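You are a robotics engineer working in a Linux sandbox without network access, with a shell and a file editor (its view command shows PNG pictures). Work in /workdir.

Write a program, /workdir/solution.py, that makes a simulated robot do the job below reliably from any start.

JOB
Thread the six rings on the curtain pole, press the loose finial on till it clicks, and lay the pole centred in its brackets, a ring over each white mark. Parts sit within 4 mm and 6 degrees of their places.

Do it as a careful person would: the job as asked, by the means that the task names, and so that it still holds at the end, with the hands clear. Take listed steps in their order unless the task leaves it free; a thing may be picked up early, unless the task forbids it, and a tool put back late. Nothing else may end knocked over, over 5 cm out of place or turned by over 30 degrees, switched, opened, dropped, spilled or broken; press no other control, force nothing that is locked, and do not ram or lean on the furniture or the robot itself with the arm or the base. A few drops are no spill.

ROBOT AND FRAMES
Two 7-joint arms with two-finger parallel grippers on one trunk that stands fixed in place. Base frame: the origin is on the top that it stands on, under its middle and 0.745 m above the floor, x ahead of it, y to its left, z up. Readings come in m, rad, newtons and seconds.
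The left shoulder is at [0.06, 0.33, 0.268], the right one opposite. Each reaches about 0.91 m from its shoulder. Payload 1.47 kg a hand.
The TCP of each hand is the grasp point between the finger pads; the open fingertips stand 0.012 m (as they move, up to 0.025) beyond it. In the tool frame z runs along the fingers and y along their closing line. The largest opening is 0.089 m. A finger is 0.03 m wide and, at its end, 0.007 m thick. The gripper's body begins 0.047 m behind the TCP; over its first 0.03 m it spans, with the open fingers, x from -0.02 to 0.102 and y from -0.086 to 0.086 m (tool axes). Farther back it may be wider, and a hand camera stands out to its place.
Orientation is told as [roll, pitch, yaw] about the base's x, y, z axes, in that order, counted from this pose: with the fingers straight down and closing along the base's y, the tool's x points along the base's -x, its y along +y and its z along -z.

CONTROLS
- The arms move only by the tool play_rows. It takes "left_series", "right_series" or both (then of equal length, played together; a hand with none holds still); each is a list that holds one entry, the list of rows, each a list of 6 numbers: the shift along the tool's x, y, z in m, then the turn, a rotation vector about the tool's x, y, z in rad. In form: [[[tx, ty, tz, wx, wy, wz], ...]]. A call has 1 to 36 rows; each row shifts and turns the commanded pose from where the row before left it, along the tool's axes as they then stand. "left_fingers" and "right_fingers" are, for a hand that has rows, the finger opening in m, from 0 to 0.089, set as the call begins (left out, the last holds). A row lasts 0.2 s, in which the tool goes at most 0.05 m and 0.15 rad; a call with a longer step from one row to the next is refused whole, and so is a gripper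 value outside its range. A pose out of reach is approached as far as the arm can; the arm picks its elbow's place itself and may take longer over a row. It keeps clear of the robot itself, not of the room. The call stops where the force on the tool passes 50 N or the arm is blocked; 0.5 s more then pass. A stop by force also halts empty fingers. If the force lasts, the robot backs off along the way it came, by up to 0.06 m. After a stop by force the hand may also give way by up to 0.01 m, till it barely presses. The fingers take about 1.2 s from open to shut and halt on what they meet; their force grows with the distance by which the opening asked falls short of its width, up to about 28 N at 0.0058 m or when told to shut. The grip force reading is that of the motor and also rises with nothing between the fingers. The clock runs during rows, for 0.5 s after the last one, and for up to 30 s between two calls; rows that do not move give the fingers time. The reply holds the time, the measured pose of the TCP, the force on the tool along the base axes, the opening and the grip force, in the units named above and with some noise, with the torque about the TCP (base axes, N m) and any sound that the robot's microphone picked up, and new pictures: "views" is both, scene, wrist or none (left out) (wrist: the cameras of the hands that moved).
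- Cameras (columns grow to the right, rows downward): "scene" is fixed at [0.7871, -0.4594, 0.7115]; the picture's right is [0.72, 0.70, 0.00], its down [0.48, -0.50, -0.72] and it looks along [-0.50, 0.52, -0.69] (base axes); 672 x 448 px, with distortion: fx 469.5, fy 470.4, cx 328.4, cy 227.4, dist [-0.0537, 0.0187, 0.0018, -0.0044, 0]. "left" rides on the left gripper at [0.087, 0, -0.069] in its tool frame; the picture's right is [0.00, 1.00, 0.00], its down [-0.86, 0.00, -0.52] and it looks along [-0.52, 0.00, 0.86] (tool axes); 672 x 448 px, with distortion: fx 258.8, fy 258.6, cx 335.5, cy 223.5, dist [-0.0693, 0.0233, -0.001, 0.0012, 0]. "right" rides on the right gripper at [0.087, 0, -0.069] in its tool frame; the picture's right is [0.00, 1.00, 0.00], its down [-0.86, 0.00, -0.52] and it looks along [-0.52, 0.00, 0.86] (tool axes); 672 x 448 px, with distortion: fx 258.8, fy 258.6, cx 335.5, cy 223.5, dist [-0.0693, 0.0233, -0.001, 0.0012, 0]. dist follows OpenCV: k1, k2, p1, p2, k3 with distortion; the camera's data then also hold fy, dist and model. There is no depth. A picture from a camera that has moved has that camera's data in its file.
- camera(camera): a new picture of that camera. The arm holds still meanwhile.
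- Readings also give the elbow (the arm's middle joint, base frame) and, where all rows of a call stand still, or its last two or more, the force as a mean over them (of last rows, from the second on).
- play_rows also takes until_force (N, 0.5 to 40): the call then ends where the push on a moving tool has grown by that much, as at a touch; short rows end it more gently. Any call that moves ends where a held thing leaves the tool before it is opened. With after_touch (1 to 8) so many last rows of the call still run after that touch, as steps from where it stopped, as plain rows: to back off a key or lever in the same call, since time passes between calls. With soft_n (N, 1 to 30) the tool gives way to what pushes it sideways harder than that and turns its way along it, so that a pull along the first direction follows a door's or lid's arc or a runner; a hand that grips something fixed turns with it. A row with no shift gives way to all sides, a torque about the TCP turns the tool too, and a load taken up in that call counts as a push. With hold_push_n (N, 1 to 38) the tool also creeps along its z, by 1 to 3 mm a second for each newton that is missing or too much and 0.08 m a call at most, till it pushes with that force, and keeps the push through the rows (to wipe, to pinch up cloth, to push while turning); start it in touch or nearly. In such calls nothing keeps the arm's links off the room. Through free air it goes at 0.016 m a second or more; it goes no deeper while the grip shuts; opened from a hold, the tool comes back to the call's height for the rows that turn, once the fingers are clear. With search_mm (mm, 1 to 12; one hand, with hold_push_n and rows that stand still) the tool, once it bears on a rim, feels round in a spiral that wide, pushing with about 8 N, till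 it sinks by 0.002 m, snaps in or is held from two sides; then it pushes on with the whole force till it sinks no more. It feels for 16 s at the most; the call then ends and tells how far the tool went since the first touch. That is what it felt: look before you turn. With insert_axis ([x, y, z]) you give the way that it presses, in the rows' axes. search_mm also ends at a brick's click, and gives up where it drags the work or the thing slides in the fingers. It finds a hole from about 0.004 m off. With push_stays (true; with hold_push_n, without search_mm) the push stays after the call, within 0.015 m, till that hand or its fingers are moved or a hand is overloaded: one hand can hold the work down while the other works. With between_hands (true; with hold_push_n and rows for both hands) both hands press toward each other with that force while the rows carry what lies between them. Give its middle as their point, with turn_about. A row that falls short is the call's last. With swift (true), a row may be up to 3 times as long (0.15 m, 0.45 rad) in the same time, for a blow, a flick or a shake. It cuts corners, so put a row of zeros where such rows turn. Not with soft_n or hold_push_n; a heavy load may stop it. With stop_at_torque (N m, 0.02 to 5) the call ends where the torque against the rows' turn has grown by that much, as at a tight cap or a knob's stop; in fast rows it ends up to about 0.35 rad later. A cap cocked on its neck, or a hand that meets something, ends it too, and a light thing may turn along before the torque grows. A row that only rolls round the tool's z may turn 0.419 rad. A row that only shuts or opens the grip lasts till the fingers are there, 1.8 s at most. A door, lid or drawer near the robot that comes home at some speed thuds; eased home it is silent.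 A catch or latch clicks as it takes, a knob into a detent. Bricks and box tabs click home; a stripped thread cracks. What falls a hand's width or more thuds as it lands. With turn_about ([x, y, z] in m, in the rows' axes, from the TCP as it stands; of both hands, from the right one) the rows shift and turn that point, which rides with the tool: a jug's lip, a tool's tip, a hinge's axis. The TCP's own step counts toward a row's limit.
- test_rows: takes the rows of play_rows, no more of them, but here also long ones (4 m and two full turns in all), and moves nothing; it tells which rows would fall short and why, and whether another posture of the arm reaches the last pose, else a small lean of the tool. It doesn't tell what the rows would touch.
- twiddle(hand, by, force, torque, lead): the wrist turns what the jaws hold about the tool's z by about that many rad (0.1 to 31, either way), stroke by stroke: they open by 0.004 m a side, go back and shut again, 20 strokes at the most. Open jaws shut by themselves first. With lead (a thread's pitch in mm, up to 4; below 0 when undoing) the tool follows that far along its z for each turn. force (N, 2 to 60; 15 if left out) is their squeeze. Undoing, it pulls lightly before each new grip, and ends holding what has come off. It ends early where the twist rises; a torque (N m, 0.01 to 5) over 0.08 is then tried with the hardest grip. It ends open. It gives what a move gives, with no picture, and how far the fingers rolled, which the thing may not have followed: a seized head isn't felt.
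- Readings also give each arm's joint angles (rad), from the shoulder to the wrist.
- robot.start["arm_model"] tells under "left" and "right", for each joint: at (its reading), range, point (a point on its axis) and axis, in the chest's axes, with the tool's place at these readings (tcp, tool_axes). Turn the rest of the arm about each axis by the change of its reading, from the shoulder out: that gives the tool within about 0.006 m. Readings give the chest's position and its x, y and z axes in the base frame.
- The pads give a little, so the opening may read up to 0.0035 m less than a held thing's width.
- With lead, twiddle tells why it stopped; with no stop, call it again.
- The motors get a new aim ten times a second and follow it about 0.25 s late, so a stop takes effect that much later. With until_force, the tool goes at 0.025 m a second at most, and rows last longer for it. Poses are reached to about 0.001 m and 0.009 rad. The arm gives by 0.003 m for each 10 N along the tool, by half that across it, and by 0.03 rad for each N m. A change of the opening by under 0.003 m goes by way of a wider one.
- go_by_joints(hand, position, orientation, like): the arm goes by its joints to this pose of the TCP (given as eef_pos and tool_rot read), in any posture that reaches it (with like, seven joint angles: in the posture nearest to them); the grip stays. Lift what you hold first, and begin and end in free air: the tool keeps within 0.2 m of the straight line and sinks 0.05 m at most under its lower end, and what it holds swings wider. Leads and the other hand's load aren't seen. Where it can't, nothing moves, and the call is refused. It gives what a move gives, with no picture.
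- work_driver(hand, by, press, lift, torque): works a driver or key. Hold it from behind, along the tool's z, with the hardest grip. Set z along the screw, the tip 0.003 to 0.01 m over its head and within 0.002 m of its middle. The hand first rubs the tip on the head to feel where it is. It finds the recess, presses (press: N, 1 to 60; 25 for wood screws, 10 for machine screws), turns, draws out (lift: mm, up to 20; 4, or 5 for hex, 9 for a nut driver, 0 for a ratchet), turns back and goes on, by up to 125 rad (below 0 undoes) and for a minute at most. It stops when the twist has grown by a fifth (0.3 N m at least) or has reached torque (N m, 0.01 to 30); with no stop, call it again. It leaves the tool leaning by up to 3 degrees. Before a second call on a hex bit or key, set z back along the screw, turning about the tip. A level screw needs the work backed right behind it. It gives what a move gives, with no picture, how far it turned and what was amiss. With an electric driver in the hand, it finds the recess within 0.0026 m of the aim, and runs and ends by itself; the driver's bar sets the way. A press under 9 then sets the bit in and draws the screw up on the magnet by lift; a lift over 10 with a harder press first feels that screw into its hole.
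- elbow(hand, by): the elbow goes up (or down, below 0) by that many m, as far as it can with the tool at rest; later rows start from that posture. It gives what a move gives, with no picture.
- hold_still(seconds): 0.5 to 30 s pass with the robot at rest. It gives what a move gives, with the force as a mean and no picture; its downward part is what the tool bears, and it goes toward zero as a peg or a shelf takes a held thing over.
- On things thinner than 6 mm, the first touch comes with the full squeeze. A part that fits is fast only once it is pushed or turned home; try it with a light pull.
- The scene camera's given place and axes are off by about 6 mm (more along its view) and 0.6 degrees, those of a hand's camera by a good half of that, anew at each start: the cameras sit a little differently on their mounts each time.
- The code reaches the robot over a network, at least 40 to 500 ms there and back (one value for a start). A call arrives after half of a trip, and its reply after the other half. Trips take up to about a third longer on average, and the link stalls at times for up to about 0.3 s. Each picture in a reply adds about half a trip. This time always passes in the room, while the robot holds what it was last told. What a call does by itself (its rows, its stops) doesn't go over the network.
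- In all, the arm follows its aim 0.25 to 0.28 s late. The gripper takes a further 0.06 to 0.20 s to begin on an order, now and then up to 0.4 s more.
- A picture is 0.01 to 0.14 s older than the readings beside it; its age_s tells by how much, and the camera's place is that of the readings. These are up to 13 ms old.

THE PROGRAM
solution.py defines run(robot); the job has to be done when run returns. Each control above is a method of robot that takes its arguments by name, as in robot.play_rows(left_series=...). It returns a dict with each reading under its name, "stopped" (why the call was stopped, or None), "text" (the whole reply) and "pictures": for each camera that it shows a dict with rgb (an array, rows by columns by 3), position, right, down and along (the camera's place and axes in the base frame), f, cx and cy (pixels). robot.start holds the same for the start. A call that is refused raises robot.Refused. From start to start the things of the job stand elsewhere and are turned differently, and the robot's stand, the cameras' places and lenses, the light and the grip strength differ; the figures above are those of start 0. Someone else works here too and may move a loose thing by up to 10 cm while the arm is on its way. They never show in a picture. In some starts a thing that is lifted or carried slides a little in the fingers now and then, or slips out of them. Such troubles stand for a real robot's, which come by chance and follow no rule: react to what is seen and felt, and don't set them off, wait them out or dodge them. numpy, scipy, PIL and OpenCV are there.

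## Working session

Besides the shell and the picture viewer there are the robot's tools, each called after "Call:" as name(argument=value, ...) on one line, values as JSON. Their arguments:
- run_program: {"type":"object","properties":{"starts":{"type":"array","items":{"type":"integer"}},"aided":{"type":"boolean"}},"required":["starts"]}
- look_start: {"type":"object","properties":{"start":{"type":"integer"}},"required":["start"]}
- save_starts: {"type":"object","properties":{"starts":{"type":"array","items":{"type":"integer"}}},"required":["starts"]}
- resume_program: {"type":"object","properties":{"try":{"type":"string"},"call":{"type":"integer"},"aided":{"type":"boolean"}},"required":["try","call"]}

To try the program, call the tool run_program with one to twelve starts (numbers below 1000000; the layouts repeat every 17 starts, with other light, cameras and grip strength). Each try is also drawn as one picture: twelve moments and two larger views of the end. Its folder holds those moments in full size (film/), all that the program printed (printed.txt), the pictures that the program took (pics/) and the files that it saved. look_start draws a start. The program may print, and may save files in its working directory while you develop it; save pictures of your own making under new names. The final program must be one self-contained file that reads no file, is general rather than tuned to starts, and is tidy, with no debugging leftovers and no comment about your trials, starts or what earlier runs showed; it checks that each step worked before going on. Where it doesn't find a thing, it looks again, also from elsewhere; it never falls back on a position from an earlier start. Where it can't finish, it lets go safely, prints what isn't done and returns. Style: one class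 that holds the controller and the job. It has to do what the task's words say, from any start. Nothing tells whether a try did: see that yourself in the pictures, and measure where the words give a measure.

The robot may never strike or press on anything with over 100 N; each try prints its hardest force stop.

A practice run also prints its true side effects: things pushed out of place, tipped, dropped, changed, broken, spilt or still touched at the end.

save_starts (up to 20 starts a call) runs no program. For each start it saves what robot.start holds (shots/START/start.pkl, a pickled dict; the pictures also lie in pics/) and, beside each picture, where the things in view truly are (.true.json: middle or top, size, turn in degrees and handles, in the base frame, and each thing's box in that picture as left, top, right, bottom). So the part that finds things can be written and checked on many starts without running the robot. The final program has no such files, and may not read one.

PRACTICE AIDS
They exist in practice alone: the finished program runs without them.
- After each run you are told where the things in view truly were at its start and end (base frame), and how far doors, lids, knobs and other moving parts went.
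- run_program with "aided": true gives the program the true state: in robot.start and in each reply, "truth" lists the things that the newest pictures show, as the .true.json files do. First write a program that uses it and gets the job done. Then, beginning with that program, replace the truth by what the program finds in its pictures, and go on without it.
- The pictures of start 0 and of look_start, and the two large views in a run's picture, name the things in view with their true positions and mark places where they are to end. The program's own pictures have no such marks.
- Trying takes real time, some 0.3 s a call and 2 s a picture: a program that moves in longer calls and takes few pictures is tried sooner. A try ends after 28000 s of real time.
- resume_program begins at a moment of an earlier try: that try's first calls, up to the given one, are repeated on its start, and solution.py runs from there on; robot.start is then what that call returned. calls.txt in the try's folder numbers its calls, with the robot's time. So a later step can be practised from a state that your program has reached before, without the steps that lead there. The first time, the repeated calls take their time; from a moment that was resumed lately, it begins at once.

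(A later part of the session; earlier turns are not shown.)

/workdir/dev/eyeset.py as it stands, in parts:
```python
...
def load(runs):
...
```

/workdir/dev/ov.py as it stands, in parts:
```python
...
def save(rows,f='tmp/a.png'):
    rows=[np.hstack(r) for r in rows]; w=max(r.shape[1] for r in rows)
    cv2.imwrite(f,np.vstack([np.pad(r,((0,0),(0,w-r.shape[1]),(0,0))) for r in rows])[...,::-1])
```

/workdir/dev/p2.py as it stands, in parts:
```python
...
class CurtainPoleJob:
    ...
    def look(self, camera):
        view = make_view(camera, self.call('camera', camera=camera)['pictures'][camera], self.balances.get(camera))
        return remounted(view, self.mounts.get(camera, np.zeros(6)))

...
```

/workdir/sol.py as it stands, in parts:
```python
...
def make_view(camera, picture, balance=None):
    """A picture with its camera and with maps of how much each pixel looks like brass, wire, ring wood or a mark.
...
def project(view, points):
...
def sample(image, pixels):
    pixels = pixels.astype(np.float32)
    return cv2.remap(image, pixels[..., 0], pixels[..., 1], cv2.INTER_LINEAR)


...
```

```bash
cd /workdir
grep -v " off " runs/020_start14/printed.txt | sed -n 16,26p | cut -c1-200; grep " off " runs/020_start14/printed.txt runs/020_start8/printed.txt| cut -c1-200; echo; grep -v " off " runs/020_start0/printed.txt | sed -n 8,16p | cut -c1-200; for s in 1 2 4 5 6 9 11 13 15; do echo "-- $s"; grep -E "Setback|touch|heard|finial" runs/020_start$s/printed.txt | cut -c1-130; done
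```

```text
[96 168s]   depth -1.3 False [0.4, -1.0, -0.6]
[96 168s]   depth -1.3 False [0.4, -1.0, -0.6]
   >> [101] heard: snap
[102 180s]    touch right [ 1.  -2.5 -0.1] [0.1, -1.5, -0.3] [-0.13, -0.02, -0.09]
[102 180s]   depth 16.9 True [0.1, -1.5, -0.3]
[111 199s]  held pole tip moved [ -1.4  -5.8 -62.8] err [-1.  -0.8 -0.5] tilt 102.1/102 yaw 90.1/-130.0 0.62
[119 211s]    touch left [-0.1 -0.9 16.7] [0.2, 0.5, -2.2] [-0.03, -0.01, -0.12]
Setback: the pole came down on something.
[125 219s]  held pole tip moved [ 0.5 -0.2  2.3] err [-0.7 -1.1 -0.1] tilt 89.6/90 yaw 92.6/-180.0 0.70
[133 232s]    touch left [-1.2 -0.3 18.3] [-1.3, 1.1, -1.3] [-0.11, -0.01, 0.27]
Setback: the pole came down on something.
runs/020_start14/printed.txt:[7 16s]    off right [-0.9  3.8  2. ] [-0.532, -0.974, 0.99, 2.66, 0.801, 1.276, 1.456]
runs/020_start14/printed.txt:[11 24s]    off right [ 3.4  1.6 -3.2] [0.005, -0.45, 0.695, 2.59, 0.349, 0.944, -1.127]
runs/020_start14/printed.txt:[34 63s]    off left [ 3.1  3.3 -0.9] [0.724, 0.279, 0.332, 1.669, -0.093, 1.21, 1.079]
runs/020_start14/printed.txt:[47 90s]    off right [-0.8  4.3 -2.2] [-0.529, 0.227, 1.176, 2.232, 0.483, 0.539, 1.796]
runs/020_start14/printed.txt:[68 123s]    off right [ 0.6 -4.2  0. ] [-0.63, -0.634, 0.283, 2.513, 0.175, 1.248, -0.457]
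runs/020_start14/printed.txt:[153 263s]    off right [ 3.7 -1.1  1.5] [-0.106, -0.131, 0.602, 2.314, 0.258, 1.403, 0.276]
runs/020_start14/printed.txt:[161 275s]    off right [ 1.3 -1.6  5.1] [-0.202, -0.244, 0.356, 2.419, 0.084, 1.45, 0.002]
runs/020_start8/printed.txt:[13 26s]    off right [-2.7  1.7 -3.8] [-1.023, -0.122, 0.396, 2.082, 0.056, 1.178, -0.654]
runs/020_start8/printed.txt:[70 120s]    off right [ 1.4 -3.3  2.9] [-0.449, -0.627, 0.929, 2.648, 0.592, 0.99, 0.023]
runs/020_start8/printed.txt:[83 139s]    off right [-4.1  0.5  0.2] [-0.569, -0.295, 0.33, 2.262, 0.105, 1.159, -0.297]
runs/020_start8/printed.txt:[90 149s]    off right [-5.1  1.3 -3.1] [-0.195, -0.499, 0.73, 2.679, 0.419, 0.894, 0.199]
runs/020_start8/printed.txt:[95 156s]    off right [-3.  -3.2 -0.9] [-0.131, -0.476, 0.639, 2.681, 0.36, 0.894, 0.218]

[67 118s]  held pole tip moved [-0.8  0.7  0.1] err [ 0.1 -0.2  1.3] tilt 90.0/90 yaw 179.9/-90.0 0.73
[67 118s] threaded [-33.5   8.5  50.5  92.5 134.5 176.5] [62.3 51.1 68.4 64.6 71.3 68.2] [5.9 5.9 5.9 5.9 5.9 5.9]
[73 128s] finial [-85.7 -58.5  48.2] err [-0.6  0.4  0.2] tilt 0.0/0 0.77 0.67
[81 141s] took finial 0.87
Setback: the right hand lost what it held.
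Setback: the right arm was stopped (stopped in row 1 (right hand): the held thing left the tool; the commanded pose is now the measured one).
Setback: the right arm was stopped (stopped in row 2 (right hand): the arm was blocked (forearm on something outside); the commanded pose is now the measured one).
   >> [93] right hand out of reach, approached as far as the arm can: row 9 (row 9: the arm would meet the robot's body; short by 0.008 m and
   >> [95] right hand out of reach, approached as far as the arm can: row 1 (row 1: the arm would meet the robot's body; short by 0.009 m and
-- 1
[73 126s] finial [ 67.  -93.2  48.6] err [-1.3 -0.4  0.6] tilt 0.0/0 0.85 0.70
[81 139s] took finial 0.86
[91 158s]  held finial moved [ 0.3  0.  -0.1] [ 0.3 -0.   0.5] err [-0.6 -0.2 -0.8] tilt 91.0/90 0.66
   >> [95] heard: snap
-- 2
[71 114s] finial [ -45.  -358.    48.7] err [-0.9 -0.1  0.7] tilt 0.0/0 0.87 0.71
[79 125s] took finial 0.88
[89 143s]  held finial moved [-0.8  0.2  0.5] [ 0.8 -0.   0.1] err [-1.1 -1.2  0. ] tilt 90.2/90 0.63
   >> [94] heard: snap
-- 4
[73 118s] finial [  84.2 -286.9   48.5] err [-0.5  0.1  0.5] tilt 0.0/0 0.79 0.72
[81 131s] took finial 0.84
[91 148s]  held finial moved [-0.1 -0.3 -0.2] [-0.7 -0.   1.3] err [-0.6 -0.9 -0.4] tilt 91.5/91 0.72
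   >> [95] heard: snap
-- 5
Setback: the left hand lost what it held.
[96 182s] finial [ 138.5 -303.9   48.7] err [-0.5  0.3  0.7] tilt 0.0/0 0.91 0.73
[104 197s] took finial 0.87
[114 218s]  held finial moved [0.4 0.3 0.2] [ 0.3 -0.   0.2] err [ 0.1 -0.5  0.4] tilt 90.1/90 0.68
   >> [118] heard: snap
[119 232s]    touch right [ 0.2 -1.5 -0.4] [-1.2, -0.8, -0.6] [-0.02, 0.0, -0.07]
[137 269s]    touch left [ 0.8 -0.  12.3] [1.9, 0.2, -1.0] [-0.09, -0.09, -0.16]
Setback: the pole came down on something.
-- 6
[73 126s] finial [ -39.4 -448.7   39.1] err [ 0.4 -0.7  0.1] tilt 0.0/0 0.88 0.70
[81 139s] took finial 0.84
[91 159s]  held finial moved [ 0.1 -0.4 -0.5] [ 0.1 -0.   1.3] err [-0.6 -0.7 -0.6] tilt 91.8/91 0.71
   >> [95] heard: snap
-- 9
[73 116s] finial [ 105.2 -288.5   48.6] err [-0.7 -0.6  0.6] tilt 0.0/0 0.74 0.70
Setback: the right hand lost what it held.
[87 134s] finial [  88.7 -299.7   48.1] err [-1.2  0.2  0.1] tilt 0.0/0 0.74 0.70
[95 146s] took finial 0.76
[105 164s]  held finial moved [-0.2 -0.8 -0.8] [ 0.2 -0.   1.2] err [-1.  -0.9 -1.2] tilt 91.2/90 0.71
   >> [109] heard: snap
[127 205s]    touch left [-0.3 -0.1  9.2] [0.9, 0.2, -2.1] [0.02, 0.02, 0.25]
Setback: the pole came down on something.
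-- 11
[73 130s] finial [  70.6 -187.5   49.5] err [-0.5  0.   1.5] tilt 0.0/0 0.83 0.66
[80 142s] took finial 0.86
[90 161s]  held finial moved [0.7 0.6 0.2] [-1.  -0.   0.9] err [ 0.9 -1.3  0.1] tilt 90.9/91 0.65
   >> [94] heard: snap
[95 174s]    touch right [-0.3 -0.9 -0.4] [0.2, 0.1, 0.1] [-0.03, 0.01, -0.06]
-- 13
[73 115s] finial [ -71.5 -152.5   48.5] err [-0.8 -0.1  0.5] tilt 0.0/0 0.84 0.69
[81 126s] took finial 0.89
[91 144s]  held finial moved [-0.6 -0.4 -0.1] [ 1.3 -0.   0.9] err [-1.2 -0.8 -0.5] tilt 90.8/90 0.68
   >> [95] heard: snap
[113 186s]    touch left [ 0.2 -0.2  1.3] [1.4, 0.0, -1.4] [-0.02, -0.01, 0.12]
[169 262s]    touch left [ 0.7 -0.5  1.4] [-0.8, 0.4, -0.4] [0.25, -0.01, 0.04]
-- 15
[73 119s] finial [  16.9 -462.5   38.9] err [-0.4 -0.6 -0.1] tilt 0.0/0 0.91 0.70
[81 132s] took finial 0.85
[91 150s]  held finial moved [-0.2 -0.9 -0.7] [ 0.3 -0.  -0.9] err [-0.2 -0.3 -0.5] tilt 89.4/90 0.61
   >> [95] heard: snap
[96 162s]    touch right [-0.1 -1.5  0. ] [0.3, -0.6, -1.1] [-0.13, -0.01, -0.19]
```

View /workdir/runs/020_start8/film.png

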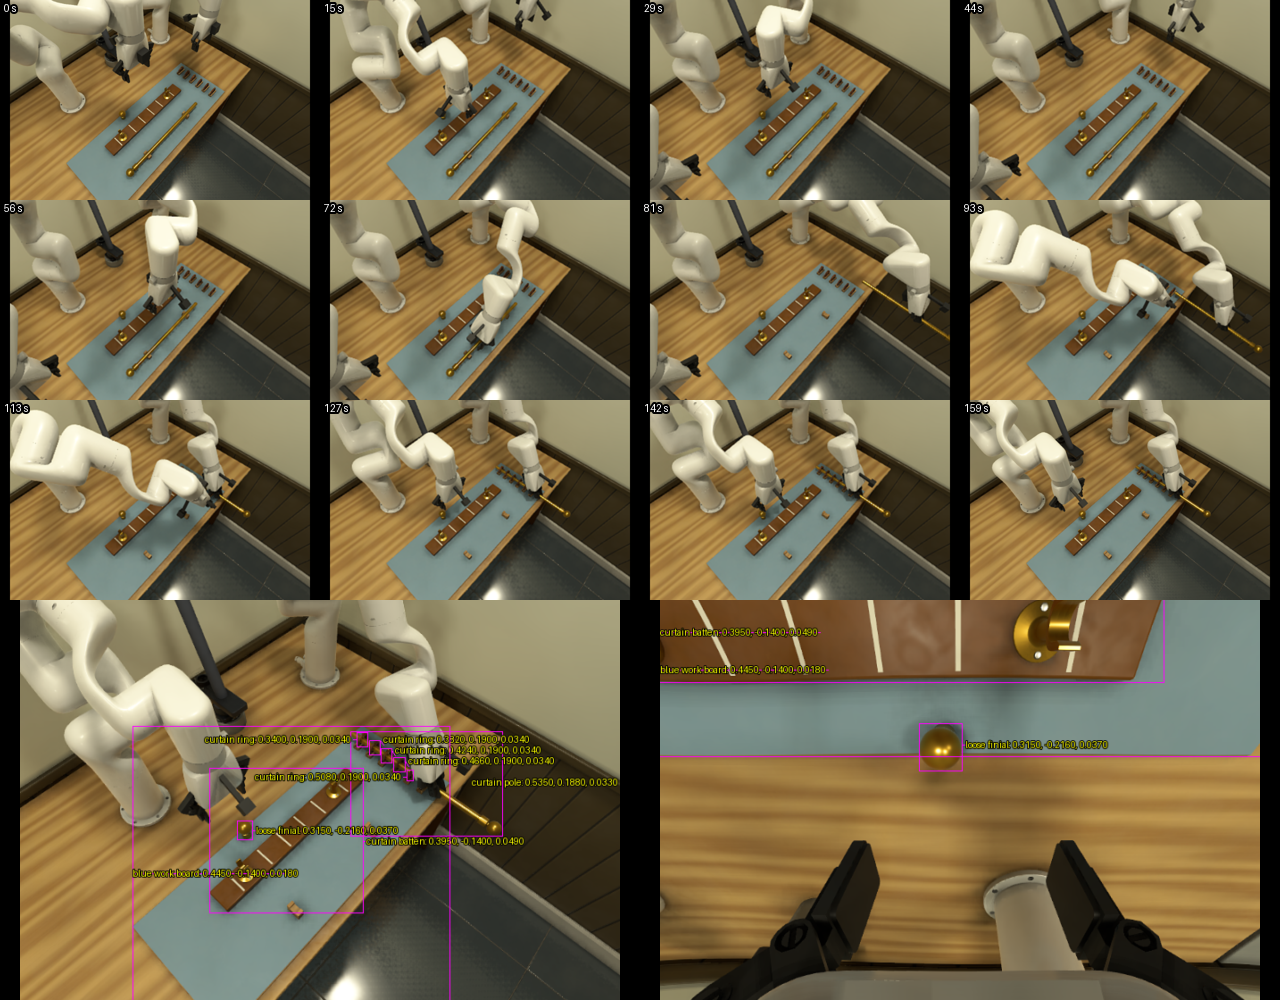

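View /workdir/runs/020_start14/film.png

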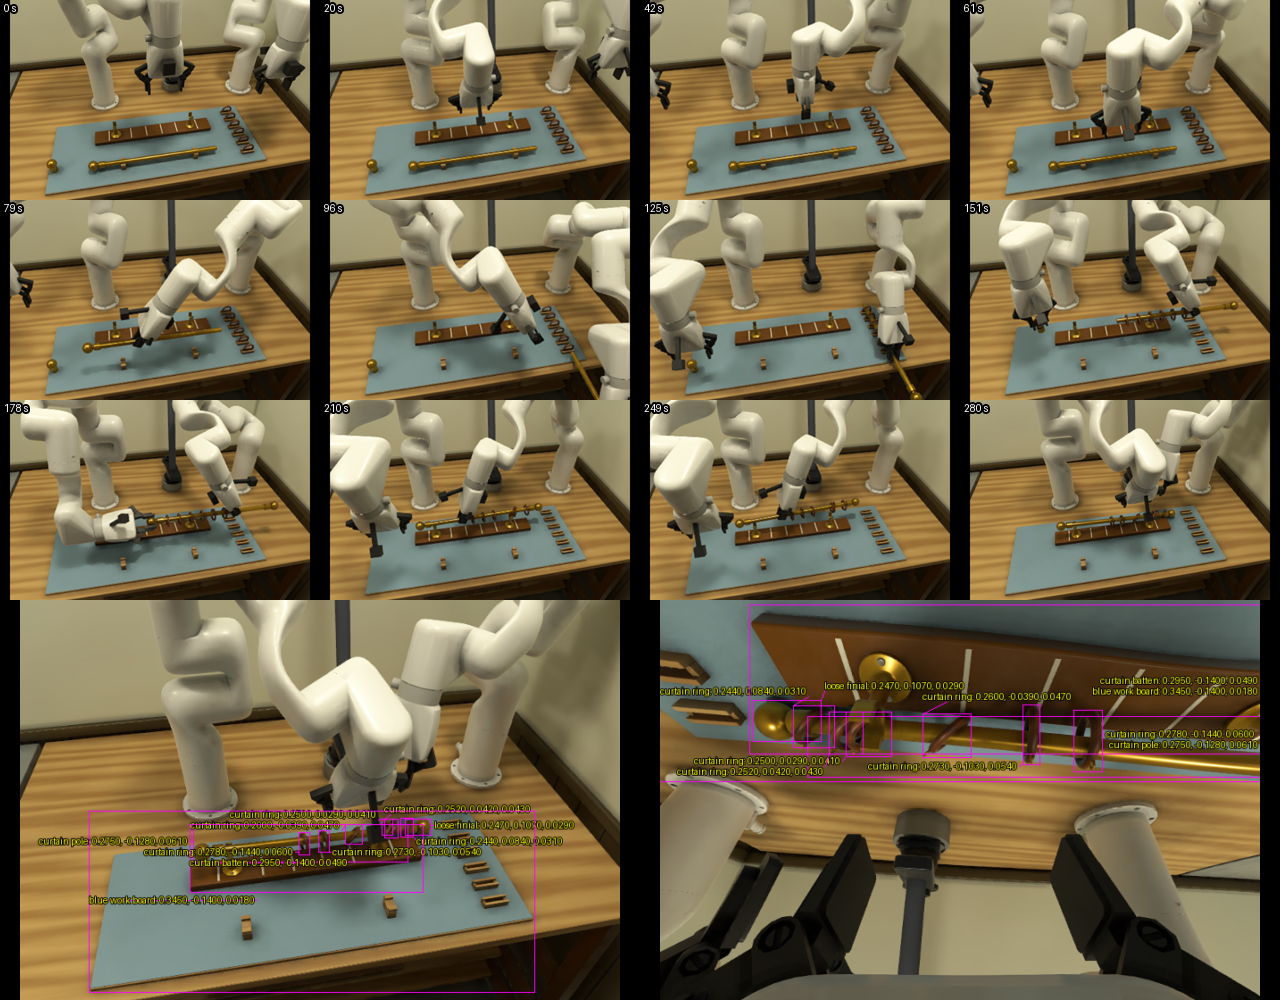

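```bash
cd /workdir && cat > dev/walls.py <<'E'
from ov import *
ims=[]
for s in (0,8,9,14,1,12):
    st=pickle.load(open(f'shots/{s}/start.pkl','rb')); v=make_view('scene',st['pictures']['scene'])
    T=[t for t in json.load(open(glob.glob(f'shots/{s}/pics/*scene.true.json')[0])) if 'batten' in t['name']] if 0 else None
    xs=np.arange(-.45,.75,.003); ys=np.arange(.8,-.5,-.003)
    G=np.stack(np.meshgrid(xs,ys,[0],indexing='ij'),-1)[:,:,0]
    im=sample(v.rgb,project(v,G)).astype(np.uint8)
    for x in np.arange(-.4,.75,.1): i=int((x+.45)/.003); im[i,::4]=(255,0,0); cv2.putText(im,'%.1f'%x,(0,i),0,.35,(255,255,255))
    for y in np.arange(-.4,.8,.1): i=int((.8-y)/.003); im[::4,i]=(255,0,0); cv2.putText(im,'%.1f'%y,(i-8,395),0,.33,(255,255,255))
    cv2.putText(im,str(s),(40,20),0,.7,(0,255,0)); ims.append(im)
save([ims[:3],ims[3:]])
st=pickle.load(open('shots/0/start.pkl','rb')); m=st['arm_model']['right']; print(m if not isinstance(m,dict) else {k:v for k,v in m.items()})
E
python3 dev/walls.py | cut -c1-1500
```

```text
{'at': [0.48712, 0.03752, 0.12654, 1.64201, -0.00489, 1.46241, -2.52741], 'range': [[-3.05433, 3.05433], [-2.02458, 2.05949], [-3.05433, 3.05433], [-0.05236, 3.15905], [-3.05433, 3.05433], [-1.65806, 3.10669], [-3.05433, 3.05433]], 'point': [[0.06, -0.33, 0.0], [0.06, -0.33, 0.0], [0.0697, -0.3249, 0.2928], [0.1126, -0.2947, 0.2909], [0.398, -0.094, 0.3309], [0.398, -0.094, 0.3309], [0.4601, -0.0502, 0.2339]], 'axis': [[0.0, 0.0, 1.0], [-0.468, 0.8837, 0.0], [0.0331, 0.0175, 0.9993], [-0.5757, 0.8176, 0.0047], [0.8126, 0.5728, -0.1081], [-0.5761, 0.8173, 0.0], [0.0001, 0.0, -1.0]], 'slides': [False, False, False, False, False, False, False], 'tcp': [0.4601, -0.0502, 0.0841], 'tool_axes': [[-1.0, 0.0002, -0.0001], [0.0002, 1.0, 0.0], [0.0001, 0.0, -1.0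]]}
```

```bash
cd /workdir && wc -l dev/*.py && ls
```

```text
    71 dev/base0.py
    29 dev/cam.py
    22 dev/col.py
    14 dev/col2.py
    79 dev/dbg.py
   121 dev/e1.py
   110 dev/e2.py
     6 dev/e3.py
    34 dev/e4.py
    13 dev/e5.py
    20 dev/e6.py
    28 dev/e7.py
    19 dev/e8.py
     9 dev/ed.py
    16 dev/eyeset.py
     8 dev/mk.py
     9 dev/mont.py
     9 dev/mp.py
    28 dev/ov.py
   448 dev/p1.py
   643 dev/p2.py
    27 dev/t1.py
    28 dev/t10.py
    21 dev/t11.py
    11 dev/t12.py
    15 dev/t13.py
    20 dev/t14.py
    23 dev/t2.py
     7 dev/t3.py
    24 dev/t4.py
    20 dev/t5.py
     9 dev/t6.py
     8 dev/t7.py
     8 dev/t8.py
    12 dev/t9.py
    25 dev/tl.py
   120 dev/v0.py
    13 dev/walls.py
     8 dev/x1.py
  2135 total
__pycache__
dev
pics
runs
shots
sol.py
solution.py
start0
tmp
```

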